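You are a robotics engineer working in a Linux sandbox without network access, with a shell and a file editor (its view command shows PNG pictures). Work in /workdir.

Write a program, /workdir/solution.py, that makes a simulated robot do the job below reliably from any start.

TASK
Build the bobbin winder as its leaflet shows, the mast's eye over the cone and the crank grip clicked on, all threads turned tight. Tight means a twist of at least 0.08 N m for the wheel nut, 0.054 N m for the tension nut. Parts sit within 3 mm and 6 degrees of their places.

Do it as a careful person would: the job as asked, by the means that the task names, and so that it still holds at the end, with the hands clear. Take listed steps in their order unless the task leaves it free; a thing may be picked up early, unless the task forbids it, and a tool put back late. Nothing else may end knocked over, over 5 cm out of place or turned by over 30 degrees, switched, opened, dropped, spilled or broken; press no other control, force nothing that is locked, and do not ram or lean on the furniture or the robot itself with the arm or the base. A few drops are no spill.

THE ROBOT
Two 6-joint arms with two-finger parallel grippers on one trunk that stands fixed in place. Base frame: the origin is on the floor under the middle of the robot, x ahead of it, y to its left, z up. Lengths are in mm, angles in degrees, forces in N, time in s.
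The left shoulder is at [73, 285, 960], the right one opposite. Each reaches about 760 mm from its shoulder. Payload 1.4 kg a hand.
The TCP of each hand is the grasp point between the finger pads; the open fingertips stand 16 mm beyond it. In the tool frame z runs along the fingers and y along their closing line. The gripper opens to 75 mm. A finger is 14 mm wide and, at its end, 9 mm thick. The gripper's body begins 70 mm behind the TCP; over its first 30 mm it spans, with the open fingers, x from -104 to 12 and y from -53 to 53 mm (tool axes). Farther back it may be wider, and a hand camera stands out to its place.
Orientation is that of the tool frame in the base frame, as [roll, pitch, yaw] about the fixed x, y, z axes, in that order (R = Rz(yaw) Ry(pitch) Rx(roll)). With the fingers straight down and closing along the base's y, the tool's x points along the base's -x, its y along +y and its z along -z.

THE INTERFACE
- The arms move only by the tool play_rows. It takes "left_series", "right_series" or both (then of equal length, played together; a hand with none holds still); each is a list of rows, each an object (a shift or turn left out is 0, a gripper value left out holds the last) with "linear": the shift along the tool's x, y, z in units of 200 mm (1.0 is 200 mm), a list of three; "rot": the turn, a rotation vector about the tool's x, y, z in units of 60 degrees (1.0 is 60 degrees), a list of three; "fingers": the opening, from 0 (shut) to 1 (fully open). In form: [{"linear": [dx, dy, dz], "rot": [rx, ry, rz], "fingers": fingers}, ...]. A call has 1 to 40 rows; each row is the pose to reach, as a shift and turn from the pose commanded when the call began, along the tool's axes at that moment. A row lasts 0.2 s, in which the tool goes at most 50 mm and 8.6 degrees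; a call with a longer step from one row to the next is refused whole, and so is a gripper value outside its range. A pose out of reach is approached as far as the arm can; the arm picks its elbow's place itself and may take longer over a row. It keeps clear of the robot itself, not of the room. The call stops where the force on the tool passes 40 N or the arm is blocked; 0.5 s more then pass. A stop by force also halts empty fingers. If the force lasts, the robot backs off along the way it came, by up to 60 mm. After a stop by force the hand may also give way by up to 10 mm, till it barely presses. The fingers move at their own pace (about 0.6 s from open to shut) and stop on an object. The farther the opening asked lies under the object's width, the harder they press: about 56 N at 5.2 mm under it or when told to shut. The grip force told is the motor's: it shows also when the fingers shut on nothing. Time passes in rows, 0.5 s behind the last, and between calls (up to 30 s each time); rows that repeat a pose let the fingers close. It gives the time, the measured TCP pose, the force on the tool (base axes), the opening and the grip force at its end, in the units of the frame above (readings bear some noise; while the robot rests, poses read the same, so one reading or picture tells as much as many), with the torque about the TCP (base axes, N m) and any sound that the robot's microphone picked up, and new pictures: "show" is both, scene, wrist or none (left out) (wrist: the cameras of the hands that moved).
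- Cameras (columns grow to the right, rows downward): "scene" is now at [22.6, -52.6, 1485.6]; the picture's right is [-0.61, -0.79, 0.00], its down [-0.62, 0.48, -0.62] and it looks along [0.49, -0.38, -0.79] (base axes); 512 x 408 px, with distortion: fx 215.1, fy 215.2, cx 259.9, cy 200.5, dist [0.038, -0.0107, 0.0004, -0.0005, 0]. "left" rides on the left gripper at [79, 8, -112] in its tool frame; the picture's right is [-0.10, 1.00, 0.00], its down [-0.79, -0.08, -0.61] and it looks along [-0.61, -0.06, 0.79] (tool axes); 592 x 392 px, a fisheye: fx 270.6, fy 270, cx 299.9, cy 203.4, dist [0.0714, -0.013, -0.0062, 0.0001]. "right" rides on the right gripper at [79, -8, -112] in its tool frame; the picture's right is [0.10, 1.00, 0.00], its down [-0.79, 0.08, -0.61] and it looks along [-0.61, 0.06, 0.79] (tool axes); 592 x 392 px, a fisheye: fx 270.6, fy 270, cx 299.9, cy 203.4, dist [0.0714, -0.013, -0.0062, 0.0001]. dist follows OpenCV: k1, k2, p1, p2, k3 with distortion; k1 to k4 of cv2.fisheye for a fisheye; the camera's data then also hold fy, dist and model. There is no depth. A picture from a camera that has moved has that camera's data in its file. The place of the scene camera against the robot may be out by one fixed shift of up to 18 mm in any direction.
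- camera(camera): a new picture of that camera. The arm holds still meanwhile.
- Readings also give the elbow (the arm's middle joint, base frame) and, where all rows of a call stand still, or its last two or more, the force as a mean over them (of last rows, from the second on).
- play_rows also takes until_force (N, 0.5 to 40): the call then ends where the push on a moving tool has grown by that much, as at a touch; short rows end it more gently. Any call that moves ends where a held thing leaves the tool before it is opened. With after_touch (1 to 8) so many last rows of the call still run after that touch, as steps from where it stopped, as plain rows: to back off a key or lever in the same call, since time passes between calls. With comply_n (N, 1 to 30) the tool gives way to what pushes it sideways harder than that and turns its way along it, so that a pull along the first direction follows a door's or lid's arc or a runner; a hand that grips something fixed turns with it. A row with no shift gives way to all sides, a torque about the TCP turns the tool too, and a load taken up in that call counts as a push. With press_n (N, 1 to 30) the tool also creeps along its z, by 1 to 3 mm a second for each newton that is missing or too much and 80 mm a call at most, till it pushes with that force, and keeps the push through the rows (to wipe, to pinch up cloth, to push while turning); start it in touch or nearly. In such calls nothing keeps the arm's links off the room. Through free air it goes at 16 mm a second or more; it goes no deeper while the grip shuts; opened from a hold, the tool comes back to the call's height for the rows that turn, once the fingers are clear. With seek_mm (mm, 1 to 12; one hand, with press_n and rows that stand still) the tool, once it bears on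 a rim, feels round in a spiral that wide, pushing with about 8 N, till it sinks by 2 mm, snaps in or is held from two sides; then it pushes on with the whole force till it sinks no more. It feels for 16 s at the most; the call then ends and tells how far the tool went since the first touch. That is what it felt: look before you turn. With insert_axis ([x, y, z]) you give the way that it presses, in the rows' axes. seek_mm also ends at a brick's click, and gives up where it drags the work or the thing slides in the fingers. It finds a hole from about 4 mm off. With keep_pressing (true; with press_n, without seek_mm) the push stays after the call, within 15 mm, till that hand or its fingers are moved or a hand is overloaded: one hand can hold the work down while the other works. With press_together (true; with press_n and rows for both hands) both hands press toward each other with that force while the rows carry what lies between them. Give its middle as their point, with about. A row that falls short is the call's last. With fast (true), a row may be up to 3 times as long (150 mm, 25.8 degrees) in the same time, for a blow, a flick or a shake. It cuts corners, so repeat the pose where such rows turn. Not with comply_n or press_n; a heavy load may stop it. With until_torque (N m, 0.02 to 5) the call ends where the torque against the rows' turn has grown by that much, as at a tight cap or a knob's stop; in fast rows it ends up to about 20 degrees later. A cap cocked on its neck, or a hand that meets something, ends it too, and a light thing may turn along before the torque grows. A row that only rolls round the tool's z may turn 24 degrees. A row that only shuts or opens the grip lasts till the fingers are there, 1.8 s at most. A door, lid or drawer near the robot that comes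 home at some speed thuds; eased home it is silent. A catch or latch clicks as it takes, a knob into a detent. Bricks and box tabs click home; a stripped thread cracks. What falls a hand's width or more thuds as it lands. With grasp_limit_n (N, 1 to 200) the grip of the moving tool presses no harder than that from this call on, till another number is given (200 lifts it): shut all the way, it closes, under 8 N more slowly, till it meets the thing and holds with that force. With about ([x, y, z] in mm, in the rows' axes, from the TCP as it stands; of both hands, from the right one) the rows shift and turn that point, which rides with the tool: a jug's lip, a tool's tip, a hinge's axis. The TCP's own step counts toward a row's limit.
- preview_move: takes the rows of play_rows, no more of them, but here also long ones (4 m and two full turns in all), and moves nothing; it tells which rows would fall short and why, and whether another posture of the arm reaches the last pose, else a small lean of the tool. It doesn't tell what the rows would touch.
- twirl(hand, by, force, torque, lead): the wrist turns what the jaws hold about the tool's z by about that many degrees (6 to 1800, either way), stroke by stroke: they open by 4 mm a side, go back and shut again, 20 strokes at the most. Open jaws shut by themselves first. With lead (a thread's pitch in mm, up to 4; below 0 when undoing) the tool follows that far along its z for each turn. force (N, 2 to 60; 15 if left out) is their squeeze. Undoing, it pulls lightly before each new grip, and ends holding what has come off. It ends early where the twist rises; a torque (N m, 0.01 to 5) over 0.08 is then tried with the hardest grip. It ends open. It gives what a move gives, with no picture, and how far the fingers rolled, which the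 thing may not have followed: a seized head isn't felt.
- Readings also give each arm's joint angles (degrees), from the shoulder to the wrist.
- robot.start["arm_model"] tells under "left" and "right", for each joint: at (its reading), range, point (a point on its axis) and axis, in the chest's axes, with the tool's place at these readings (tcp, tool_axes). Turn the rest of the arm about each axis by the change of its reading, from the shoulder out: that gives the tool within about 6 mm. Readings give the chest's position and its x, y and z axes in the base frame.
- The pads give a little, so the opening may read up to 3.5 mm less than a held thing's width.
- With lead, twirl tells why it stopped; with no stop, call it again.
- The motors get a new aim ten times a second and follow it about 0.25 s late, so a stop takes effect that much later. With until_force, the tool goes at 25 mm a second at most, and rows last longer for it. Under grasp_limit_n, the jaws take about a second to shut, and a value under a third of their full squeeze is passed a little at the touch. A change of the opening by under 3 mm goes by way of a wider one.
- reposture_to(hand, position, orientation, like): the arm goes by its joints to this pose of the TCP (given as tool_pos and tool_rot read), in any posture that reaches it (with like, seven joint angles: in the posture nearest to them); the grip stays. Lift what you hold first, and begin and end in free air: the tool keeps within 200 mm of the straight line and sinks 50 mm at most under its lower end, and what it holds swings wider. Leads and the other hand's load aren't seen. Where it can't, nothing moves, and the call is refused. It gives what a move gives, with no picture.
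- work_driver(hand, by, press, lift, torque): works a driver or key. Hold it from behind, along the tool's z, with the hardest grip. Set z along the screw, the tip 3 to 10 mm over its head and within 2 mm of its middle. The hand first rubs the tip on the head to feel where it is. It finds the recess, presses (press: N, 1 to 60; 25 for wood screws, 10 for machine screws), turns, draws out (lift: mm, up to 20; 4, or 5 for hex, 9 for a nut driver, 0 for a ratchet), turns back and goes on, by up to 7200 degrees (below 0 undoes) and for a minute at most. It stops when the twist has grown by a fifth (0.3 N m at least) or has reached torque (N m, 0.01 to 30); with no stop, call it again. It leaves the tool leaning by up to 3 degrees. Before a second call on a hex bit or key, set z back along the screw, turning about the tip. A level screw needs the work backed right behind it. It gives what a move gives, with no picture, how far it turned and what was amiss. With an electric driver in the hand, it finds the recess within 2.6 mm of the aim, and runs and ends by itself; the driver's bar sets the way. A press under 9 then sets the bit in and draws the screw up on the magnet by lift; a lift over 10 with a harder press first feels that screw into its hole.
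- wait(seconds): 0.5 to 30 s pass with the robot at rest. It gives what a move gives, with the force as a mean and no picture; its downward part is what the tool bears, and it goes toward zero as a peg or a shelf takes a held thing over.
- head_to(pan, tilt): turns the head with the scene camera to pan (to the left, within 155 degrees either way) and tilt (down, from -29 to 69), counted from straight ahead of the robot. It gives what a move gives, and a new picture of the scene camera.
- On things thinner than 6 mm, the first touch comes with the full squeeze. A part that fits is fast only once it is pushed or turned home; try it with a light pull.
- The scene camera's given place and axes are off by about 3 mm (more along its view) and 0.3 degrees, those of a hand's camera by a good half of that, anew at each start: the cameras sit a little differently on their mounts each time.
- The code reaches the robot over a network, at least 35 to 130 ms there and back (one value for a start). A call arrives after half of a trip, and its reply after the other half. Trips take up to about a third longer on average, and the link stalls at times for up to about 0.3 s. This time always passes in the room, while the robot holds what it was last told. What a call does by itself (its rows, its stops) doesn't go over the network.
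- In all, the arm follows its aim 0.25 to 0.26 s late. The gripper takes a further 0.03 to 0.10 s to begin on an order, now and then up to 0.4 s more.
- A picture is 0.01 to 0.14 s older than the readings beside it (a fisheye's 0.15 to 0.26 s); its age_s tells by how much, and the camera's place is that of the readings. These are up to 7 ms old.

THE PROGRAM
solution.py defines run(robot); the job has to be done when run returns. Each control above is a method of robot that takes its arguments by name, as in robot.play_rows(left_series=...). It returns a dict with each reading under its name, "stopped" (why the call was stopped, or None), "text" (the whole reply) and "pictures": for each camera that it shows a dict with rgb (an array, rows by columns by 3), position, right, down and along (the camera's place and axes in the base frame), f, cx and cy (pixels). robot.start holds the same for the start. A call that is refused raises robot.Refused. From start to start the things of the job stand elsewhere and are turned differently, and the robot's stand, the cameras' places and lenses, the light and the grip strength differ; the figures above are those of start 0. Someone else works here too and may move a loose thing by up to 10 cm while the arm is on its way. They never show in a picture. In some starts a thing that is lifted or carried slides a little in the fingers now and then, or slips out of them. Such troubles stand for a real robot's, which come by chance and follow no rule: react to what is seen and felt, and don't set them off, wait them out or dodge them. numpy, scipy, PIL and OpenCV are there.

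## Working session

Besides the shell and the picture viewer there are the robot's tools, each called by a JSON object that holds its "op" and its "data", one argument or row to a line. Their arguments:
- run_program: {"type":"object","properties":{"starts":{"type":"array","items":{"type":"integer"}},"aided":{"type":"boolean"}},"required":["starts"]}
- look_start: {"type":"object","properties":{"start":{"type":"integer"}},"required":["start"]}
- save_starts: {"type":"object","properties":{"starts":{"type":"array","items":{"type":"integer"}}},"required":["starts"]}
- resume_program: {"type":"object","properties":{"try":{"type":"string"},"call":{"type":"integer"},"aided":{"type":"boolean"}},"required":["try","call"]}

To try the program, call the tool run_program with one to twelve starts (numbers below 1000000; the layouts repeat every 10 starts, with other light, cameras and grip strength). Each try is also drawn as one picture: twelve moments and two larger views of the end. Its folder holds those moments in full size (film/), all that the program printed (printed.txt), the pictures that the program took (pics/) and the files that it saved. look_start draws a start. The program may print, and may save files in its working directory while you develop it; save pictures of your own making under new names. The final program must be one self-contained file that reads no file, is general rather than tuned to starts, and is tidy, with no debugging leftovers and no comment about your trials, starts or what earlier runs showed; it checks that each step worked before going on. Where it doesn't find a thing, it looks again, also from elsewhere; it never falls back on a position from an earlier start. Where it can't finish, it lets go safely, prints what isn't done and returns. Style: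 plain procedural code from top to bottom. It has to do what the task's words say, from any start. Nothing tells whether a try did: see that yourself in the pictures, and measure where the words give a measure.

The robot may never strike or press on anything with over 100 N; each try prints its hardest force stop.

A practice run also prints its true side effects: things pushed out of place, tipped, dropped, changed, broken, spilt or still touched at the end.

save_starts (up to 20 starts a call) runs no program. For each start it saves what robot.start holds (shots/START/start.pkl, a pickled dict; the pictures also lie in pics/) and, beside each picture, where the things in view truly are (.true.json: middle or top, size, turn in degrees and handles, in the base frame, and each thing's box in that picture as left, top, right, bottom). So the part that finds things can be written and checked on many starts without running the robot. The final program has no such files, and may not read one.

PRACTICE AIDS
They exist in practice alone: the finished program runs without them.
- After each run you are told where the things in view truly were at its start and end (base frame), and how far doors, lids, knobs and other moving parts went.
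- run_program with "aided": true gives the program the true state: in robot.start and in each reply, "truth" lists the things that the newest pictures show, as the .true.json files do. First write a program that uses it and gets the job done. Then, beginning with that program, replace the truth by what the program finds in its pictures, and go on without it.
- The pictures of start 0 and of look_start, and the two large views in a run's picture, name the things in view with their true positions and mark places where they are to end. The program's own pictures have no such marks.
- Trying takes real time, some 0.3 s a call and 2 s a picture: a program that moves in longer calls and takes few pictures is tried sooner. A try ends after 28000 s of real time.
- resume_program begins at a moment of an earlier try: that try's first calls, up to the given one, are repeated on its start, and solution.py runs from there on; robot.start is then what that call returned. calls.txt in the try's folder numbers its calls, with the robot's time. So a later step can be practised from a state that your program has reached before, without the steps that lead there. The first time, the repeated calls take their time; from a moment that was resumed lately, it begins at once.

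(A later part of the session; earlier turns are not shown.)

```bash
cd /workdir; cat src/a_geometry.py src/b_kit.py
```

```text
"""Builds the bobbin winder in the order of its leaflet.

The head camera finds the bench and the winder's base. The hand cameras find the parts by fitting
their outlines, and the same fits calibrate the soft arms. Lengths are in mm; poses are 4 x 4
matrices in the robot's base frame.
"""
from types import SimpleNamespace as Record

import cv2
import numpy as np
from numpy.linalg import inv, norm
from scipy.spatial.transform import Rotation

HANDS = ("left", "right")
TABLE = 740.0
UP = np.array([0.0, 0.0, 1.0])

job = Record()      # all that is known about the robot, the room and the parts during a run


# ------------------------------------------------------------------ geometry

def unit(v):
    return v / np.maximum(norm(v, axis=-1, keepdims=True), 1e-9)


def pose(rotation=np.eye(3), place=(0, 0, 0)):
    rotation, place = np.asarray(rotation, float), np.asarray(place, float)
    T = np.zeros(np.broadcast_shapes(rotation.shape[:-2], place.shape[:-1]) + (4, 4))
    T[..., :3, :3], T[..., :3, 3], T[..., 3, 3] = rotation, place, 1
    return T


def shift(x, y, z):
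    return pose(place=np.stack(np.broadcast_arrays(x, y, z), -1))


def turn(axis, degrees):
    """The pose of a turn about the x, y or z axis."""
    angle = np.radians(degrees)
    i, j = {"x": (1, 2), "y": (2, 0), "z": (0, 1)}[axis]
    T = np.tile(np.eye(4), np.shape(angle) + (1, 1))
    T[..., i, i] = T[..., j, j] = np.cos(angle)
    T[..., j, i], T[..., i, j] = np.sin(angle), -np.sin(angle)
    return T


def motion(step):
    """The pose of six numbers: a rotation vector in degrees and a shift."""
    step = np.asarray(step, float)
    return pose(Rotation.from_rotvec(step[..., :3], degrees=True).as_matrix(), step[..., 3:])


def step_of(T):
    """The six numbers of a pose; the inverse of motion."""
    return np.concatenate([Rotation.from_matrix(T[..., :3, :3]).as_rotvec(degrees=True), T[..., :3, 3]], -1)


def apply(T, points):
    return np.asarray(points, float) @ np.swapaxes(T[..., :3, :3], -1, -2) + (
        T[..., None, :3, 3] if T.ndim > 2 else T[:3, 3])


def heading(v):
    return np.degrees(np.arctan2(v[..., 1], v[..., 0]))


def lean(T):
    """The angle between a pose's z axis and the vertical."""
    return np.degrees(np.arccos(np.clip(T[..., 2, 2], -1, 1)))


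def wrap(degrees):
    return (degrees + 180) % 360 - 180


def aligned(a, b):
    """The shortest turn that takes direction a to direction b."""
    axis = np.cross(unit(a), unit(b))
    return motion(np.r_[unit(axis) * np.degrees(np.arctan2(norm(axis), unit(a) @ unit(b))), 0, 0, 0])


def solid(profile, bore=0.0, at=np.eye(4), half=(0, 0)):
    """A turned body from (radius, height) pairs; with half, a slab with corners of that radius."""
    profile = np.array(profile, float)
    return Record(r=profile[:, 0], z=profile[:, 1], bore=bore, T=at, half=np.array(half, float))


def box(low, high):
    middle, half = np.add(low, high) / 2, np.subtract(high, low) / 2
    return solid([(0.1, low[2]), (0.1, high[2])], at=shift(middle[0], middle[1], 0), half=half[:2])


def bar(start, end, radius):
    along = np.subtract(end, start, dtype=float)
    return solid([(radius, 0), (radius, norm(along))], at=shift(*start) @ aligned(UP, along))


# ------------------------------------------------------------------ the kit

# Places on the winder's base, in its own frame.
PLATE = 20.0
AXLE, PIN, POST, HOLE, SOCKET = (52.0, 0.0), (108.2, 0.0), (-25.0, -25.0), (-95.0, -5.0), (-40.0, 33.0)
AXLE_TOP, PIN_TOP, POST_TOP, COLLAR_TOP, SOCKET_TOP = 57.0, 33.0, 64.2, 31.8, 30.0
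CRANK, CRANK_TOP = (32.0, 0.0), 23.1       # the crank pin, on the wheel
MAST_FOOT, MAST_TOP, MAST_EYE = 44.0, 155.5, np.subtract(HOLE, SOCKET)
STAND = 13.0        # the height of the board's stands


def ring(radius, height, bore):
    return [solid([(radius, 0.7), (radius, height)], bore)]


SHAPES = {
    "base": [solid([(12.4, 2.4), (12.4, PLATE)], half=(117.6, 37.6)),
             solid([(4.65, PLATE - 0.02), (4.65, PLATE + 0.02)], 4.6, shift(*HOLE, 0)),
             solid([(8, PLATE), (8, COLLAR_TOP), (2.8, COLLAR_TOP), (2.8, POST_TOP - 0.6), (2.2, POST_TOP)], at=shift(*POST, 0)),
             solid([(4, PLATE), (4, 51), (3, 51), (3, AXLE_TOP - 0.6), (2.4, AXLE_TOP)], at=shift(*AXLE, 0)),
             solid([(2.9, PLATE), (2.9, PIN_TOP)], at=shift(*PIN, 0)),
             solid([(2, PLATE), (2, SOCKET_TOP)], at=shift(*SOCKET, 0), half=(6.7, 6.7)),
             solid([(0.2, SOCKET_TOP - 0.02), (0.2, SOCKET_TOP + 0.02)], 0.1, shift(*SOCKET, 0), half=(4.4, 4.4))],
    "board": [solid([(0.1, 0.5), (0.1, 6)], half=(90, 25))] + [box((x - 6, -6, 6), (x + 6, 6, STAND)) for x in (-60, 0, 60)],
    "block": [solid([(0.1, 0.5), (0.1, 22)], half=(46, 22))],
    "washer": ring(10.7, 5, 4.5),
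    "wheel": [solid([(41.7, 1), (41.7, 9.9), (12.9, 9.9), (12.9, 26)], 4.2),
              solid([(2.45, 9.9), (2.45, CRANK_TOP)], at=shift(*CRANK, 0))],
    "wheel nut": ring(10.9, 11, 3.3),
    "crank grip": [solid([(5.9, 0.4), (5.9, 12), (8.3, 21.9), (8.4, 29.8), (4.9, 34)])],
    "spindle": [solid([(12.5, 0), (12.5, 2.5), (8.9, 2.5), (8.9, 22.4), (2.7, 22.4), (2.7, 37)])],
    "tyre": ring(13.5, 9, 9.5),
    "bobbin": [solid([(10.1, 0.7), (10.1, 1.4), (4.5, 1.4), (4.5, 11.3), (10.1, 11.3), (10.1, 12)], 3.1)],
    "disc": [solid([(6, 0), (13.2, 2.8), (13.2, 3.7), (6, 5)], 3.1)],
    "spring": ring(5.4, 16, 4.0),
    "tension nut": ring(8.7, 10, 3.5),
    "rod": [solid([(4.4, 0), (4.4, 13), (3, 13), (3, 85)])],
    "seat": [solid([(22.9, 0.6), (22.9, 3.1), (11.3, 3.1), (9.5, 28)], 3.2)],
    "cone": [solid([(19.1, 0), (19.1, 3.3), (19.4, 3.3), (13.3, 87.4), (12.4, 87.4), (12.4, 95)], 8.2)],
    "mast": [box((-4, -4, 0), (4, 4, MAST_FOOT)), bar((0, 0, MAST_FOOT), (0, 0, MAST_TOP), 2),
             bar((0, 0, MAST_TOP), (*0.9 * MAST_EYE, MAST_TOP), 2), solid([(7, -1.6), (7, 1.6)], 3.8, shift(*MAST_EYE, MAST_TOP))],
}

# Colours, as logarithms: how much lighter (0 for any lightness), redder and yellower than the table.
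WOOD, BRASS, STEEL, BLACK = (0, 0.29, 0.37), (0, 0.25, 0.84), (0.25, 0, 0), (-0.65, 0, 0)
LOOKS = {"board": WOOD, "block": WOOD, "washer": BRASS, "wheel": (0, 1.02, 0.07), "wheel nut": BLACK, "crank grip": WOOD,
         "spindle": STEEL, "tyre": BLACK, "bobbin": (0, -0.26, -0.12), "disc": (0.4, 0.02, 0.01), "spring": STEEL,
         "tension nut": BRASS, "rod": (0, 0.05, 0.03), "seat": (0.4, 0.01, 0.05), "cone": (0, 0.62, 0.81), "mast": (0, 0, 0)}


def placed(shape, T):
    return [Record(**{**vars(s), "T": T @ s.T}) for s in shape]


def step(kind, host, at, mouth, rest, top=None, twist=0.0):
    """A step of the leaflet: on its host, the part enters at the height mouth and comes to rest; top is the host's highest point there."""
    return Record(kind=kind, host=host, at=at, mouth=mouth, rest=rest, top=top or mouth, twist=twist)


STEPS = [step("washer", "base", AXLE, AXLE_TOP, PLATE),
         step("wheel", "base", AXLE, AXLE_TOP, 25.0),
         step("wheel nut", "base", AXLE, AXLE_TOP, 51.0, twist=0.08),
         step("crank grip", "wheel", CRANK, CRANK_TOP, 10.0),
         step("spindle", "base", PIN, PIN_TOP, PLATE),
         step("tyre", "spindle", (0, 0), 22.4, 4.0, top=37.0),
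         step("bobbin", "spindle", (0, 0), 37.0, 22.4),
         step("disc", "base", POST, POST_TOP, 32.0),
         step("disc", "base", POST, POST_TOP, 37.0),
         step("spring", "base", POST, POST_TOP, 42.0),
         step("tension nut", "base", POST, POST_TOP, 58.0, twist=0.054),
         step("rod", "base", HOLE, PLATE, 6.0),
         step("seat", "rod", (0, 0), 85.0, 14.0),
         step("cone", "rod", (0, 0), 85.0, 18.0),
         step("mast", "base", SOCKET, SOCKET_TOP, 10.0)]
```

```bash
cd /workdir; cat src/c_arm.py
```

```text
# ------------------------------------------------------------------ the arms

# Joints, in degrees: azimuth, shoulder, elbow, wrist pitch, wrist yaw and roll.
JOINT_LOW = np.array([-120, -80, 28, -84, -83, -113.0])
JOINT_HIGH = np.array([120, 110, 160, 84, 83, 113.0])
UPPER_ARM, FOREARM, FOREARM_CRANK, WRIST = 264.0, 252.24, 13.76, 74.0
FLANGE_TO_TCP = shift(-44, 0, -166.3) @ turn("y", 180)
SAG = np.array([0, 0.25, -0.14, 0.3, 1.1, 0])       # degrees per 100 mm of the hand's lever

# An arm's faults: offsets of its six joints, the turn and shift of its camera, the lean of its foot.
USUAL_FAULT = np.array([0, -1.7, 1.5, -1.4, 0, 0, 0, 0, 0, 0, 0, 0, 0, -0.5])
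FAULT_SPREAD = np.array([0.9, 1.2, 0.9, 1.5, 1.8, 2.2, 0.25, 0.25, 0.25, 1.6, 1.6, 2.2, 0.8, 1.0])
AS_READ = np.zeros(14)


def other(hand):
    return HANDS[hand == "left"]


def shoulder(hand):
    return np.array([60.0, 300.0 if hand == "left" else -300.0, 960.0])


def root(hand, fault):
    fault = job.arms[hand].fault if fault is None else fault
    return shift(*shoulder(hand)) @ turn("x", fault[..., 12]) @ turn("y", fault[..., 13])


def links(hand, q, fault=None):
    """The frames of the six joints and, last, of the tool."""
    q = np.moveaxis(np.asarray(q, float), -1, 0)
    frames = [root(hand, fault) @ turn("z", q[0])]
    for offset, axis, angle in (((20, 0, 0), "y", q[1]), ((0, 0, UPPER_ARM), "y", q[2] - 90),
                                ((245, 0, 60), "y", q[3] - 90), ((0, 0, -WRIST), "x", q[4]), ((0, 0, 0), "z", q[5])):
        frames.append(frames[-1] @ shift(*offset) @ turn(axis, angle))
    return frames + [frames[-1] @ FLANGE_TO_TCP]


def tool_at(hand, q, fault=None):
    return links(hand, q, fault)[-1]


def joints_for(hand, T, fault=None):
    """The angles of the links that put the tool at T, or stretch toward it."""
    flange = inv(root(hand, fault)) @ T @ inv(FLANGE_TO_TCP)
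    centre = flange[..., :3, 3]
    azimuth = heading(centre)
    M = turn("z", -azimuth) @ flange
    pitch = np.arctan2(M[..., 0, 2], M[..., 2, 2])
    out = np.hypot(centre[..., 0], centre[..., 1]) + WRIST * np.sin(pitch) - 20
    high = centre[..., 2] + WRIST * np.cos(pitch)
    bend = np.arccos(np.clip((out ** 2 + high ** 2 - UPPER_ARM ** 2 - FOREARM ** 2) / (2 * UPPER_ARM * FOREARM), -1, 1))
    upper = np.degrees(np.arctan2(out, high) - np.arctan2(FOREARM * np.sin(bend), UPPER_ARM + FOREARM * np.cos(bend)))
    elbow = np.degrees(bend) + FOREARM_CRANK
    return np.stack([azimuth, upper, elbow, np.degrees(pitch) - upper - elbow + 180,
                     -np.degrees(np.arcsin(np.clip(M[..., 1, 2], -1, 1))), heading(M[..., 1, 1::-1])], -1)


def jacobian(hand, q, point):
    """How far a point of the tool moves for one degree of each joint (6 x 3)."""
    frames = links(hand, q)
    place = (frames[-1] @ np.r_[point, 1])[..., :3]
    return np.radians(np.stack([np.cross(F[..., :3, axis], place - F[..., :3, 3])
                                for F, axis in zip(frames, (2, 1, 1, 1, 0, 2))], -2))


def levers(hand, q):
    """The lever of the hand's weight about each joint, in units of 100 mm."""
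    return -np.degrees(jacobian(hand, q, (-44, 0, -130))[..., 2]) / 100


def bend(hand, q, play=0.0, fault=None):
    """How far the links truly lie from the joint readings."""
    fault = job.arms[hand].fault if fault is None else fault
    return fault[..., :6] + SAG * levers(hand, q) + np.r_[play, 0, 0, 0, 0, 0]


def tool(hand):
    """Where the tool truly is."""
    arm = job.arms[hand]
    return tool_at(hand, arm.q + bend(hand, arm.q, arm.play))


def room_in_joints(hand, q):
    """Degrees from these true joints to the nearest limit; negative where the pose is out of reach."""
    q = q - job.arms[hand].fault[:6]
    return np.minimum(q - JOINT_LOW, JOINT_HIGH - q).min(-1)


def pointing(yaw, tilt):
    """The tool's orientation with the fingers down, tilted forward toward the direction yaw."""
    return turn("z", yaw) @ turn("y", 180 - np.asarray(tilt))


# ------------------------------------------------------------------ keeping clear

# Balls that fill the hand: x, y, z and radius in the tool frame; a finger's y counts from its pad.
FINGER_BALLS = np.array([(x, r, z, r) for z, r, xs in (
    (11.5, 4.5, (2.5, -2.5)), (5, 4.5, (2.5, -2.5)), (-1, 4.5, (2.5, -6, -14, -22, -30.5)), (-10, 4.5, (2.5, -8, -19, -30)),
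    (-21, 7.5, (0.5, -15, -31, -46.5)), (-43, 11, (-2, -25, -48, -72)), (-58, 13, (-3, -31, -60, -88))) for x in xs])
FINGER_STEPS = [(-34, 3), (-52, -15), (-80, -35), (-97, -48)]      # x and z of the corners that stand out behind a fingertip
HAND_BALLS = np.array([(x, y, -86, 18) for x in (-89, -61, -33, -4) for y in (-38, -13, 13, 38)]
                      + [(-44, 0, -122, 48), (-44, 0, -166, 45), (25, 0, -130, 12), (55, 0, -126, 14), (87, 0, -120, 26)])


def part_balls(shape):
    balls = []
    for s in shape:
        z = np.linspace(s.z[0], s.z[-1], int((s.z[-1] - s.z[0]) / 8) + 2)
        r = np.interp(z, s.z, s.r) + s.half.max()
        for height, radius in zip(z, r):
            angles = np.radians(np.arange(0, 360, 30 if radius > 15 else 90 if radius > 6 else 360))
            ball = min(radius, 6)
            rim = (radius - ball) * np.column_stack([np.cos(angles), np.sin(angles), 0 * angles]) + height * UP
            balls.append(np.column_stack([apply(s.T, rim), np.full(len(rim), ball)]))
    return np.vstack(balls)


def hand_balls(width, load=None):
    """The balls of a hand at this opening, with a load (shape, pose in the hand) if given."""
    finger = FINGER_BALLS + [0, width / 2, 0, 0]
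    balls = [finger, finger * [1, -1, 1, 1], HAND_BALLS]
    return np.vstack(balls + ([part_balls(placed(*load))] if load else []))


def arm_balls(hand, q, in_hand):
    """Middles (pose, ball, 3) and radii of the balls that fill an arm at these true joints."""
    frames = links(hand, q)
    elbow, wrist = frames[2][..., None, :3, 3], frames[3][..., None, :3, 3]
    forearm = elbow + np.linspace(0, 1, 6)[:, None] * (wrist - elbow)
    motor = apply(frames[3], [(50, 0, -WRIST)])
    return (np.concatenate([apply(frames[-1], in_hand[:, :3]), forearm, motor], -2),
            np.r_[in_hand[:, 3], np.full(6, 55), 48])


def load_of(hand):
    part = job.arms[hand].holds
    return (part.shape, part.in_hand) if part else None


def slabs_of(solids):
    """Rounded slabs (inverse pose, half sides, corner radius, half height, padding) that fill these padded solids."""
    return [(inv(s.T @ shift(0, 0, (s.z[i] + s.z[i + 1]) / 2)), s.half, max(s.r[i:i + 2]), (s.z[i + 1] - s.z[i]) / 2, pad)
            for s, pad in solids for i in range(len(s.z) - 1) if s.z[i + 1] - s.z[i] > 0.5]


def obstacles(hand=None, skip=(), room=True, parked=False):
    """The slabs of the room, the things that aren't held or skipped and, given a hand, the other arm."""
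    solids = job.room + job.unknown if room else []
    for thing in job.things:
        if thing.T is not None and not any(thing is t for t in list(skip) + [arm.holds for arm in job.arms.values()]):
            solids += [(s, 0.0) for s in placed(thing.shape, thing.T)]
    slabs = slabs_of(solids)
    if hand:
        hand = other(hand)
        middles, radii = arm_balls(hand, joints_for(hand, parking(hand) if parked else tool(hand)), hand_balls(75))
        slabs += [(shift(*-m), np.zeros(2), 0, 0, r + (12 if r > 15 else 3)) for m, r in zip(middles, radii)]
    return slabs


def clearance(middles, radii, slabs, enough=40.0):
    """For each pose and each slab, the least gap between the pose's balls and that slab, up to enough."""
    flat, count = middles.reshape(-1, 3), len(radii)
    gaps, radii = np.full((len(slabs), len(flat) // count), enough), np.resize(radii, len(flat))
    low, high = (flat - radii[:, None]).min(0) - enough, (flat + radii[:, None]).max(0) + enough
    for least, (back, half, corner, tall, pad) in zip(gaps, slabs):
        centre = -back[:3, 3] @ back[:3, :3]
        extent = abs(back[:3, :3].T) @ np.r_[half + corner, tall] + pad
        if np.any(centre - extent > high) or np.any(centre + extent < low):
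            continue
        near = np.flatnonzero(abs(flat[:, 2] - centre[2]) < extent[2] + radii + enough)
        local = abs(apply(back, flat[near]))
        side = local[:, :2] - half
        out = np.hypot(*np.maximum(side, 0).T) + np.minimum(np.maximum(*side.T), 0) - corner
        over = local[:, 2] - tall
        gap = np.hypot(np.maximum(out, 0), np.maximum(over, 0)) + np.minimum(np.maximum(out, over), 0)
        np.minimum.at(least, near // count, gap - pad - radii[near])
    return gaps.T.reshape(middles.shape[:-2] + (len(slabs),))


def gaps_at(hand, tools, width, slabs, load=None):
    """The arm's gaps to the slabs at each of these tool poses; -99 where it can't reach."""
    q = joints_for(hand, tools)
    reached = room_in_joints(hand, q) > 0
    gaps = np.full(reached.shape + (len(slabs),), -99.0)
    if reached.any():
        gaps[reached] = clearance(*arm_balls(hand, q[reached], hand_balls(width, load)), slabs)
    return gaps


def find_path(hand, goal, width):
    """True joints from here to goal, through as few free points as it takes, or None."""
    start, slabs = joints_for(hand, tool(hand)), obstacles(hand)
    balls = hand_balls(max(width, job.arms[hand].width), load_of(hand))
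    ends, radii = arm_balls(hand, np.array([start, goal]), balls)
    end_gaps = clearance(ends, radii, slabs)

    def free(a, b):
        middles, _ = arm_balls(hand, np.linspace(a, b, int(abs(b - a).max() / 1.5) + 2), balls)
        away = norm(middles[:, None, 0] - ends[:, 0], axis=-1)[..., None]
        return np.all(clearance(middles, radii, slabs) > np.minimum((end_gaps + 0.12 * away).min(1) - 2, 22))

    if free(start, goal):
        return [start, goal]
    rng = np.random.default_rng(0)
    for count in (1, 2):
        share = np.sort(rng.uniform(0, 1, (150, count, 1)), 1)
        scatter = rng.uniform(0.3, 1.6, (150, 1, 1)) * rng.normal([0, -12, 3, 0, 0, 0], [7, 10, 12, 14, 7, 12], (150, count, 6))
        ways = np.clip(start + share * (goal - start) + scatter, JOINT_LOW + 5, JOINT_HIGH - 5)
        ways = ways[clearance(*arm_balls(hand, ways, balls), slabs).min((1, 2)) > 22]
        paths = sorted(([start, *way, goal] for way in ways), key=lambda p: norm(np.diff(p, axis=0), axis=1).sum())
        for path in paths[:50]:
            if all(free(a, b) for a, b in zip(path, path[1:])):
                return path
    return None


# ------------------------------------------------------------------ moving

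FRICTION = np.array([0.23, 0.36, 0.28, 0.22, 0.22, 0.2])       # degrees by which a link trails its aim
DROOP = np.array([0, 0, -0.1, 0, 0, 0])
STIFFNESS = np.array([1.4, 1.4, 1.4, 0.175, 0.175, 0.175])      # N m per degree
BACKLASH = 0.11


class Trouble(Exception):
    """A step did not go as planned."""


def note_readings(reply):
    for hand, arm in job.arms.items():
        T = pose(Rotation.from_euler("xyz", reply[hand + "_tool_rot"], degrees=True).as_matrix(), reply[hand + "_tool_pos"])
        q = joints_for(hand, T, AS_READ)
        if arm.q is not None:
            arm.play = np.clip(arm.play - (q - arm.q)[0], -BACKLASH, BACKLASH)
        arm.q, arm.width = q, reply[hand + "_grip_width"]
        if arm.aim is None or reply.get("stopped"):
            arm.aim, arm.goal, arm.led, arm.way = T, tool(hand), q, np.zeros(6)
    job.heard += [line for line in reply["text"].splitlines() if line.startswith("heard")]
    return reply


def call(control, **arguments):
    return note_readings(getattr(job.robot, control)(**arguments))


def take_over(hand, reply):
    """Makes the pose that the arm has reached its commanded pose."""
    job.arms[hand].aim = None
    note_readings(reply)
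    try:
        return call("reposture_to", hand=hand, position=reply[hand + "_tool_pos"], orientation=reply[hand + "_tool_rot"])
    except job.robot.Refused:
        return reply


def play(hand, aims, width=None, **options):
    """Plays one row for each set of joint aims; steps that are too long for a row are split."""
    arm, poses = job.arms[hand], []
    for T in tool_at(hand, np.array(aims), AS_READ):
        last = poses[-1] if poses else arm.aim
        step = step_of(inv(last) @ T)
        count = int(max(norm(step[:3]) / 8, norm(step[3:]) / 46)) + 1
        poses += [last @ motion(step * (i + 1) / count) for i in range(count)]
    for first in range(0, len(poses), 40):
        steps = step_of(inv(arm.aim) @ np.array(poses[first:first + 40]))
        rows = [{"linear": (s[3:] / 200).tolist(), "rot": (s[:3] / 60).tolist()} for s in steps]
        if width is not None:
            for row in rows:
                row["fingers"] = float(np.clip(width / 75, 0, 1))
        arm.aim = poses[first:first + 40][-1]
        reply = call("play_rows", **{hand + "_series": rows}, **options)
        if "out of reach" in reply["text"] and not reply["stopped"]:
            reply = {**take_over(hand, reply), "stopped": "a pose was out of reach"}
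        if reply["stopped"]:
            break
    return reply


def force_through(hand, true, width=None, **options):
    """Aims at these joints in turn, ahead of their friction, whatever the tool meets; it presses about 0.5 N per mm."""
    arm, aims = job.arms[hand], []
    for q in true - bend(hand, true - bend(hand, true)):
        arm.way, arm.led = np.clip(arm.way + (q - arm.led) / 0.06, -1, 1), q
        aims.append(q + DROOP + FRICTION * arm.way)
    arm.goal = tool_at(hand, true[-1])
    return play(hand, [*aims, aims[-1]], width, **options)


def follow(hand, true, width=None):
    """Leads the links through these angles in free air."""
    arm = job.arms[hand]
    reply = force_through(hand, true, width)
    if reply["stopped"]:
        raise Trouble(f"the {hand} arm was stopped: {reply['stopped']}")
    if norm((tool(hand) - arm.goal)[:3, 3]) > 14:
        take_over(hand, reply)
        raise Trouble(f"something holds the {hand} arm back")


def line(hand, start, end, step):
    """Joints along the straight way between two tool poses, about step mm apart."""
    turning, moving = step_of(inv(start) @ end)[:3], end[:3, 3] - start[:3, 3]
    count = int(max(norm(moving) / step, norm(turning) / (0.25 * step + 1))) + 1
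    share = np.arange(1, count + 1)[:, None] / count
    true = joints_for(hand, pose(place=share * moving) @ start @ motion(share * np.r_[turning, 0, 0, 0]))
    if not np.all(room_in_joints(hand, true) > -1.5):
        raise Trouble(f"the {hand} arm can't reach that far")
    return true


def slide(hand, T, step=12.0, width=None):
    follow(hand, line(hand, tool(hand), T, step), width)


def way_down(hand, T, rise):
    """Joints that come straight down to T from rise mm above it, after each has taken up its friction."""
    true = joints_for(hand, shift(0, 0, np.linspace(rise, 0, int(rise / 1.5) + 2)) @ T)
    swerve = np.maximum(0.4 - abs(true[2] - true[0]), 0) * np.sign(true[-1] - true[0] + 0.01)
    true[:2] -= [swerve, swerve / 2]
    return np.vstack([line(hand, tool(hand), shift(0, 0, rise - 1) @ T, 8), true[:1], true])


def arrive(hand, T, within=1.3):
    aim = T
    for _ in range(3):
        follow(hand, way_down(hand, aim, 6))
        miss = (T - tool(hand))[:3, 3]
        if norm(miss) < within:
            return
        aim = shift(*np.clip(0.8 * miss, -1.5, 1.5)) @ aim


def press(hand, T, step=2.5):
    return force_through(hand, line(hand, job.arms[hand].goal, T, step))


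def loaded(hand, tools, point, forces):
    """Joints to aim at, so that a point of the tool pushes with these forces when the tool is at these poses."""
    q = joints_for(hand, tools)
    return q + np.sum(np.degrees(jacobian(hand, q, point)) * forces[..., None, :], -1) / 1000 / STIFFNESS


def push_down(hand, point, newtons):
    return force_through(hand, loaded(hand, tool(hand), point, -newtons * np.minimum(np.linspace(0.15, 1.3, 9), 1)[:, None] * UP))


def relax(hand):
    """Stops pressing."""
    arm = job.arms[hand]
    arm.goal, arm.led, arm.way = tool(hand), arm.q, np.zeros(6)
    play(hand, [arm.q + DROOP] * 2)


def travel(hand, T, width=None):
    """Takes the tool to T on a free way."""
    if not is_parked(other(hand)) and not np.allclose(T, parking(hand)):
        travel(other(hand), parking(other(hand)))
    goal = joints_for(hand, T)
    path = find_path(hand, goal, width or 0) if room_in_joints(hand, goal) > -1.5 else None
    if path is None:
        raise Trouble(f"no free way for the {hand} arm")
    rows = []
    for a, b in zip(path, path[1:]):
        tools = tool_at(hand, np.linspace(a, b, 9))
        steps = step_of(inv(tools[:-1]) @ tools[1:])
        count = int(max(norm(steps[:, :3], axis=1).sum() / 5.5, norm(steps[:, 3:], axis=1).sum() / 26)) + 2
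        share = np.arange(1, count + 1) / count
        rows.append(a + (share - 0.09 * np.sin(2 * np.pi * share))[:, None] * (b - a))
    follow(hand, np.vstack(rows), width)


def grip(hand, width, force=200.0):
    """Sets the opening; the arm holds still."""
    rows = [{"fingers": float(np.clip(width / 75, 0, 1))}] * 2
    return call("play_rows", **{hand + "_series": rows}, grasp_limit_n=float(force))


def has_hold(hand):
    return job.arms[hand].width > 0.9


def parking(hand):
    return shift(*shoulder(hand) + [170, 0, 50]) @ pointing(0, 12)


def is_parked(hand):
    return norm(tool(hand)[:3, 3] - parking(hand)[:3, 3]) < 25


def park(hand):
    if not is_parked(hand):
        travel(hand, parking(hand))
```

```bash
cd /workdir; cat src/d_see.py
```

```text
# ------------------------------------------------------------------ pictures

# Ridges of the +y finger that show in its hand's camera, from the pad outward.
FINGER_BACK = np.array([(5.9, 2.7, 14.7), (7.75, 6.4, -14.3), (8.4, 14.5, -35.3)])
FINGER_FRONT = np.array([(-6.4, 0, 14.7), (-17.1, 0, 2.7), (-34.6, 0, -24.3)])


def camera_pose(picture):
    left, _, right = np.linalg.svd(np.column_stack([picture["right"], picture["down"], picture["along"]]))
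    return pose(left @ right, picture["position"])


def project(view, points):
    """Pixels of points that are given in the camera's frame."""
    lens, k = view.lens, view.lens["dist"]
    x, y, z = np.moveaxis(points, -1, 0)
    r = np.hypot(x, y) + 1e-9
    if lens["model"] == "fisheye":
        angle = np.minimum(np.arctan2(r, z), 1.5)
        scale = angle * np.polyval([*k[::-1], 1], angle ** 2) / r
        x, y = x * scale, y * scale
    else:
        x, y = x / np.maximum(z, r / 1.8), y / np.maximum(z, r / 1.8)
        q = x * x + y * y
        scale = np.polyval([k[4], k[1], k[0], 1], q)
        x, y = x * scale + 2 * k[2] * x * y + k[3] * (q + 2 * x * x), y * scale + k[2] * (q + 2 * y * y) + 2 * k[3] * x * y
    return np.stack([x * lens["f"] + lens["cx"], y * lens["fy"] + lens["cy"]], -1)


def pixels(view, points):
    return project(view, apply(inv(view.T), points))


def rays(view, uv):
    """Directions in the base frame of these pixels."""
    lens = view.lens
    matrix = np.array([[lens["f"], 0, lens["cx"]], [0, lens["fy"], lens["cy"]], [0, 0, 1]])
    undistort = cv2.fisheye.undistortPoints if lens["model"] == "fisheye" else cv2.undistortPoints
    xy = undistort(np.array(uv, float).reshape(-1, 1, 2), matrix, np.array(lens["dist"], float))[:, 0]
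    return unit(np.column_stack([xy, np.ones(len(xy))])) @ view.T[:3, :3].T


def at_height(view, uv, z):
    along = rays(view, uv)
    return view.T[:3, 3] + along * ((z - view.T[2, 3]) / np.minimum(along[:, 2:], -0.02))


def sample(image, uv, smooth=cv2.INTER_LINEAR):
    """The image's values at these pixels; zero outside it."""
    flat = np.reshape(uv, (-1, 2)).astype(np.float32)
    padded = np.resize(flat, (len(flat) // 1024 + 1, 1024, 2))
    values = cv2.remap(image, padded, None, smooth).reshape(-1, *image.shape[2:])
    return values[:len(flat)].reshape(np.shape(uv)[:-1] + image.shape[2:])


def shown(view, uv):
    return sample(view.open, uv, cv2.INTER_NEAREST) > 0


def mount(hand, fault=None):
    """The camera's pose in the tool frame."""
    arm = job.arms[hand]
    return arm.mount @ motion((arm.fault if fault is None else fault)[..., 6:12])


def eye_of(view, fault=None):
    return tool_at(view.hand, view.q + bend(view.hand, view.q, view.play, fault), fault) @ mount(view.hand, fault)


def view_of(picture, hand=None):
    """A picture with its camera's pose and a mask of the pixels that the hand leaves open."""
    lens = {key: picture[key] for key in ("f", "fy", "cx", "cy", "dist", "model")}
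    view = Record(rgb=picture["rgb"], lens=lens, hand=hand, T=camera_pose(picture), maps={})
    logs = cv2.GaussianBlur(np.log(view.rgb.astype(np.float32) + 20), (0, 0), 0.9)
    view.slopes = cv2.Sobel(logs, -1, 1, 0) / 8, cv2.Sobel(logs, -1, 0, 1) / 8
    view.open = np.zeros(view.rgb.shape[:2], np.uint8)
    view.open[3:-3, 3:-3] = 1
    if hand:
        arm = job.arms[hand]
        view.q, view.play, view.width = arm.q, arm.play, arm.width
        view.T = eye_of(view)
        rows, columns = np.indices(view.open.shape)
        view.open[np.hypot(columns - lens["cx"], rows - lens["cy"]) > 300] = 0
        hidden = np.zeros_like(view.open)
        hidden[272:, 125:475] = 1
        outline = np.vstack([[(6, 0, 15)], FINGER_BACK, [(8, 23, -48), (8, 26, -66), (-20, 20, -75), (-60, 0, -62)], FINGER_FRONT[::-1]])
        for side in (1, -1):
            finger = (outline + [0, arm.width / 2, 0]) * [1, side, 1]
            cv2.fillPoly(hidden, [project(view, apply(inv(mount(hand)), finger)).round().astype(np.int32)], 1)
        view.open[cv2.dilate(hidden, np.ones((5, 5), np.uint8)) > 0] = 0
    return view


def look(hand):
    return view_of(job.robot.camera(camera=hand)["pictures"][hand], hand)


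# ------------------------------------------------------------------ outlines

def circuit(s, gap):
    """Centres and outward directions of points round a solid."""
    a, b = s.half
    count = max(4, int(np.pi / 2 * s.r.max() / gap)) if s.r.max() > 1 else 1
    corners = np.array([(a, b), (-a, b), (-a, -b), (a, -b), (a, b)])
    centres, angles = [], []
    for k in range(4):
        straight = int(np.ceil(norm(corners[k + 1] - corners[k]) / gap))
        share = np.r_[np.zeros(count), (np.arange(straight) + 0.5) / max(straight, 1)]
        centres.append(corners[k] + share[:, None] * (corners[k + 1] - corners[k]))
        angles.append((k + np.r_[(np.arange(count) + 0.5) / count, np.ones(straight)]) * np.pi / 2)
    centres, angles = np.vstack(centres), np.concatenate(angles)
    return np.column_stack([centres, 0 * angles]), np.column_stack([np.cos(angles), np.sin(angles), 0 * angles])


def solid_edges(s, eye, gap):
    """Rows of place, tangent, outward direction and weight (1 for the outline, 0.5 for a ridge)."""
    eye = apply(inv(s.T), eye)
    centres, out = circuit(s, gap)
    r, z = np.r_[s.bore, s.r, s.bore, s.bore], np.r_[s.z[0], s.z, s.z[-1], s.z[0]]
    dr, dz = np.diff(r), np.diff(z)
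    length = np.hypot(dr, dz) + 1e-9
    nr, nz = dz / length, -dr / length
    facing = nr[:, None] * (np.sum((eye - centres) * out, 1) - r[:-1, None]) + nz[:, None] * (eye[2] - z[:-1, None])
    rows = []
    for i in range(1, len(r) - (1 if s.bore else 2)):
        below, above = facing[i - 1] > 0, facing[i] > 0
        if dr[i - 1] * dz[i] - dz[i - 1] * dr[i] > 0:
            sharp = nr[i - 1] * nr[i] + nz[i - 1] * nz[i] < 0.75
            rows.append(np.column_stack([centres + r[i] * out + z[i] * UP, np.cross(UP, out),
                                         unit((nr[i - 1] + nr[i]) * out + (nz[i - 1] + nz[i]) * UP),
                                         np.where(below != above, 1, 0.5)])[(below != above) | (below & sharp)])
    corner = abs(out[:, :2]).min(1) > 1e-6
    for i in np.flatnonzero(dz[:len(r) - 3] > 1.5):
        before, after = np.roll(facing[i], 1), np.roll(facing[i], -1)
        lines = [(out[k], centres[k], 0.5) for k in np.flatnonzero(corner & (before > 0) & (after > 0) & (r[i] < 1))]
        for k in np.flatnonzero((facing[i] > 0) != (after > 0)):
            share, j = facing[i, k] / (facing[i, k] - after[k]), (k + 1) % len(out)
            lines.append((unit(out[k] + share * (out[j] - out[k])), centres[k if corner[k] else j], 1))
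        for side, centre, weight in lines:
            count = int(length[i] / gap) + 1
            along = (np.arange(count)[:, None] + 0.5) / count
            rest = np.r_[unit(dr[i] * side + dz[i] * UP), nr[i] * side + nz[i] * UP, weight]
            rows.append(np.column_stack([centre + (r[i] + along * dr[i]) * side + (z[i] + along * dz[i]) * UP, np.tile(rest, (count, 1))]))
    E = np.vstack(rows)
    return np.column_stack([apply(s.T, E[:, :3]), E[:, 3:6] @ s.T[:3, :3].T, E[:, 6:9] @ s.T[:3, :3].T, E[:, 9]])


def hides(s, points, eye, grow=0.0):
    """Which points the solid hides from the eye."""
    back = inv(s.T)
    points = apply(back, points)
    way = apply(back, eye) - points
    way[abs(way) < 1e-6] = 1e-6
    wide = s.half + s.r.max() + grow
    a, b = (np.r_[-wide, s.z[0] - grow] - points) / way, (np.r_[wide, s.z[-1] + grow] - points) / way
    enter, leave = np.maximum(np.minimum(a, b).max(1), 0), np.minimum(np.maximum(a, b).min(1), 1)
    hit = leave > enter
    if hit.any():
        share = enter[hit, None] + (leave - enter)[hit, None] * (np.arange(24) + 0.5) / 24
        inside = points[hit, None] + share[..., None] * way[hit, None]
        radius = norm(np.maximum(abs(inside[..., :2]) - s.half, 0), axis=-1)
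        hit[hit] = ((radius < np.interp(inside[..., 2], s.z, s.r) + grow) & (radius >= s.bore - grow)).any(1)
    return hit


def outline(view, shape, T, cover=()):
    """The edges of a shape at T that neither it nor the solids in cover hide, in the shape's frame."""
    eye = apply(inv(T), view.T[:3, 3])
    gap = np.clip(norm(eye) / 130, 1, 3)
    E = np.vstack([solid_edges(s, eye, gap * (2.5 if s.half.max() > 20 else 1)) for s in shape])
    for s in shape:
        E = E[~hides(s, E[:, :3] + 0.3 * E[:, 6:9] + 0.3 * unit(eye - E[:, :3]), eye)]
    for s in cover:
        E = E[~hides(s, apply(T, E[:, :3] + 2.5 * unit(eye - E[:, :3])), view.T[:3, 3], 0.8)]
    return E


def in_picture(view, E, T):
    """Pixels and outward normals of edge points."""
    seen = inv(view.T) @ T
    uv, ahead, outside = project(view, apply(seen, E[:, :3] + 0.1 * np.array([0 * E[:, :3], E[:, 3:6], E[:, 6:9]])))
    normal = unit(ahead - uv)[:, ::-1] * [1, -1]
    return uv, normal * np.where(np.sum(normal * (outside - uv), 1) < 0, -1, 1)[:, None]


def nearest_edges(image, uv, normal, reach):
    """Distance along each normal to the likeliest edge in the picture, and that edge's contrast."""
    offsets = np.arange(-reach - 1, reach + 1.01, 0.5)
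    colours = sample(image, uv[:, None] + offsets[:, None] * normal[:, None], cv2.INTER_CUBIC)
    slope = norm(colours[:, 2:] - colours[:, :-2], axis=2)
    contrast = (slope / (colours[:, 1:-1].mean(2) + 25))[:, 1:-1]
    contrast = contrast * ((slope[:, 1:-1] >= slope[:, :-2]) & (slope[:, 1:-1] > slope[:, 2:]))
    best = np.argmax(np.clip(contrast, 0, 0.15) ** 0.5 * np.exp(-0.5 * (offsets[2:-2] / (0.6 * reach)) ** 2), 1)
    i = np.arange(len(uv))
    a, b, c = slope[i, best], slope[i, best + 1], slope[i, best + 2]
    return offsets[best + 2] + 0.25 * np.clip((a - c) / np.minimum(a - 2 * b + c, -1e-6), -1, 1), contrast[i, best]


def fit_edges(view, edges_at, T, spread, reaches, expected=None):
    """Fits edges to the picture from the pose T on. spread is the doubt about the expected pose.

    Gives the pose, what the picture tells about it (info), the share of edges that were met
    (score) and their number.
    """
    image, expected, grown = view.rgb.astype(np.float32), T if expected is None else expected, 0.0
    prior = np.zeros((7, 7))
    prior[:6, :6], prior[6, 6] = inv(spread) if np.ndim(spread) == 2 else np.diag(1 / np.square(spread)), 1 / 0.3 ** 2
    for reach in reaches:
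        E, uv, normal = edges_at(T)
        if len(E) < 8:
            return Record(T=expected, info=np.zeros((6, 6)), score=0.0, count=0, view=view)
        offset, contrast = nearest_edges(image, uv, normal, reach)
        offset = offset - grown
        met = np.clip(contrast / 0.06, 0, 1) ** 2 / (1 + (offset / (0.3 * reach + 0.2)) ** 2) ** 2
        moved = project(view, apply(inv(view.T) @ T, E[:, :3] + 0.05 * np.eye(3)[:, None]))
        slopes = np.sum((moved - uv) * normal, -1).T / 0.05
        J = np.column_stack([np.radians(np.cross(E[:, :3], slopes)), slopes, np.ones(len(E))])
        weight = met * E[:, 9] / (0.45 * reach) ** 2
        info = J.T @ (J * weight[:, None])
        step = np.linalg.solve(info + prior, J.T @ (weight * offset) - prior @ np.r_[step_of(inv(expected) @ T), grown])
        T, grown = T @ motion(step[:6]), grown + step[6]
    info = info[:6, :6] - np.outer(info[6, :6], info[6, :6]) / (info[6, 6] + prior[6, 6])
    return Record(T=T, info=info, score=np.average(met, weights=E[:, 9]), count=len(E), view=view)


def visible_edges(view, shape, T, cover):
    E = outline(view, shape, T, cover)
    uv, normal = in_picture(view, E, T)
    keep = shown(view, uv)
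    return E[keep], uv[keep], normal[keep]


def edge_strength(view, uv, normal):
    across = sample(view.slopes[0], uv) * normal[..., :1] + sample(view.slopes[1], uv) * normal[..., 1:]
    return np.minimum(norm(across, axis=-1), 0.1)


def fit(view, shape, T, spread, search=0.0, cover=(), guesses=(np.eye(4),)):
    """Fits a shape that is expected at T. Each guess about it is first shifted by up to search mm on the level."""
    starts, distance = [(0, T)], norm(T[:3, 3] - view.T[:3, 3])
    if search:
        grid = np.arange(0, search + 0.1, distance / 200)
        grid = np.r_[-grid[:0:-1], grid]
        shifts = np.stack(np.meshgrid(grid, grid, [0]), -1).reshape(-1, 3)
        for start in T @ np.array(guesses):
            E, _, normal = visible_edges(view, shape, start, cover)
            some = slice(None, None, len(E) // 110 + 1)
            if len(E) > 8:
                places = pixels(view, apply(start, E[some, :3]) + shifts[:, None])
                scores = (edge_strength(view, places, normal[some]) * shown(view, places)) @ E[some, 9] / E[some, 9].sum()
                scores *= 1 - 0.2 * (norm(shifts, axis=1) / search) ** 2
                for _ in range(max(3 // len(guesses), 1)):
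                    best = shifts[np.argmax(scores)]
                    starts.append((scores.max(), shift(*best) @ start))
                    scores[norm(shifts - best, axis=1) < distance / 70] = 0
    reaches = (7, 5, 4, 3, 3, 2, 2) if len(guesses) > 1 else (4, 3, 3, 2, 2)
    starts.sort(key=lambda start: -start[0])
    return max((fit_edges(view, lambda at: visible_edges(view, shape, at, cover), start, spread, reaches, T)
                for rating, start in starts[:4] if rating >= 0.8 * starts[0][0]), key=lambda found: found.score)


def fit_fingers(view):
    rows = []
    for ridge, out in ((FINGER_BACK, (0, 1, 0)), (FINGER_FRONT, (-1, -1, 0))):
        for a, b in zip(ridge, ridge[1:]):
            points = a + np.linspace(0.08, 0.92, 12)[:, None] * (b - a) + [0, view.width / 2, 0]
            rows.append(np.column_stack([points, np.tile(np.r_[unit(b - a), out, 1], (12, 1))]))
    E = np.vstack(rows)
    E = np.vstack([E, E * [1, -1, 1, 1, -1, 1, 1, -1, 1, 1]])
    return fit_edges(view, lambda at: (E, *in_picture(view, E, at)), view.T @ inv(mount(view.hand)),
                     (0.3, 0.3, 0.3, 2, 2, 2), (8, 6, 4, 3, 2, 2))


# ------------------------------------------------------------------ calibration

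def remember(found, site=None):
    """Keeps a fit for the calibration: of a thing that stands at this site, or of the hand's own fingers."""
    view = found.view
    doubt = np.array([0.15, 0.15, 0.15, 0.6, 0.6, 0.6] if site else [0.1, 0.1, 0.1, 0.5, 0.5, 0.5])
    weight = found.info - found.info @ np.linalg.solve(found.info + np.diag(doubt ** -2), found.info)
    job.sightings.append(Record(hand=view.hand, q=view.q, play=view.play, seen=inv(view.T) @ found.T,
                                weight=weight, site=site, slopes=None))


def sighting_miss(s, fault):
    if s.site is None:
        return step_of(mount(s.hand, fault) @ s.seen)
    return step_of(inv(s.site.T) @ eye_of(s, fault) @ s.seen)


def calibrate():
    """Adjusts both arms' faults, and the sites, to all sightings."""
    sites, size = list({id(s.site): s.site for s in job.sightings if s.site}.values()), len(USUAL_FAULT)
    column = {id(site): 2 * size + 3 * i for i, site in enumerate(sites)}
    prior = np.r_[np.tile(FAULT_SPREAD, 2), np.full(3 * len(sites), 30.0)] ** -2
    for _ in range(3):
        info = np.diag(prior)
        pull = prior * np.concatenate([USUAL_FAULT - job.arms[hand].fault for hand in HANDS] + [np.zeros(3 * len(sites))])
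        for s in job.sightings:
            fault = job.arms[s.hand].fault
            miss = sighting_miss(s, fault)
            if s.slopes is None:
                s.slopes = (sighting_miss(s, fault + 0.01 * np.eye(size)) - miss).T / 0.01
            J, used = s.slopes, size * HANDS.index(s.hand) + np.arange(size)
            if s.site:
                J, used = np.column_stack([J, -np.eye(6)[:, 2:5]]), np.r_[used, column[id(s.site)] + np.arange(3)]
            weight = s.weight / (1 + miss @ s.weight @ miss / 20)
            info[np.ix_(used, used)] += J.T @ weight @ J
            pull[used] -= J.T @ weight @ miss
        step = np.linalg.solve(info, pull)
        for i, hand in enumerate(HANDS):
            job.arms[hand].fault = job.arms[hand].fault + step[size * i:size * (i + 1)]
        for site in sites:
            site.T = site.T @ motion(np.r_[0, 0, step[column[id(site)]:][:3], 0])
```

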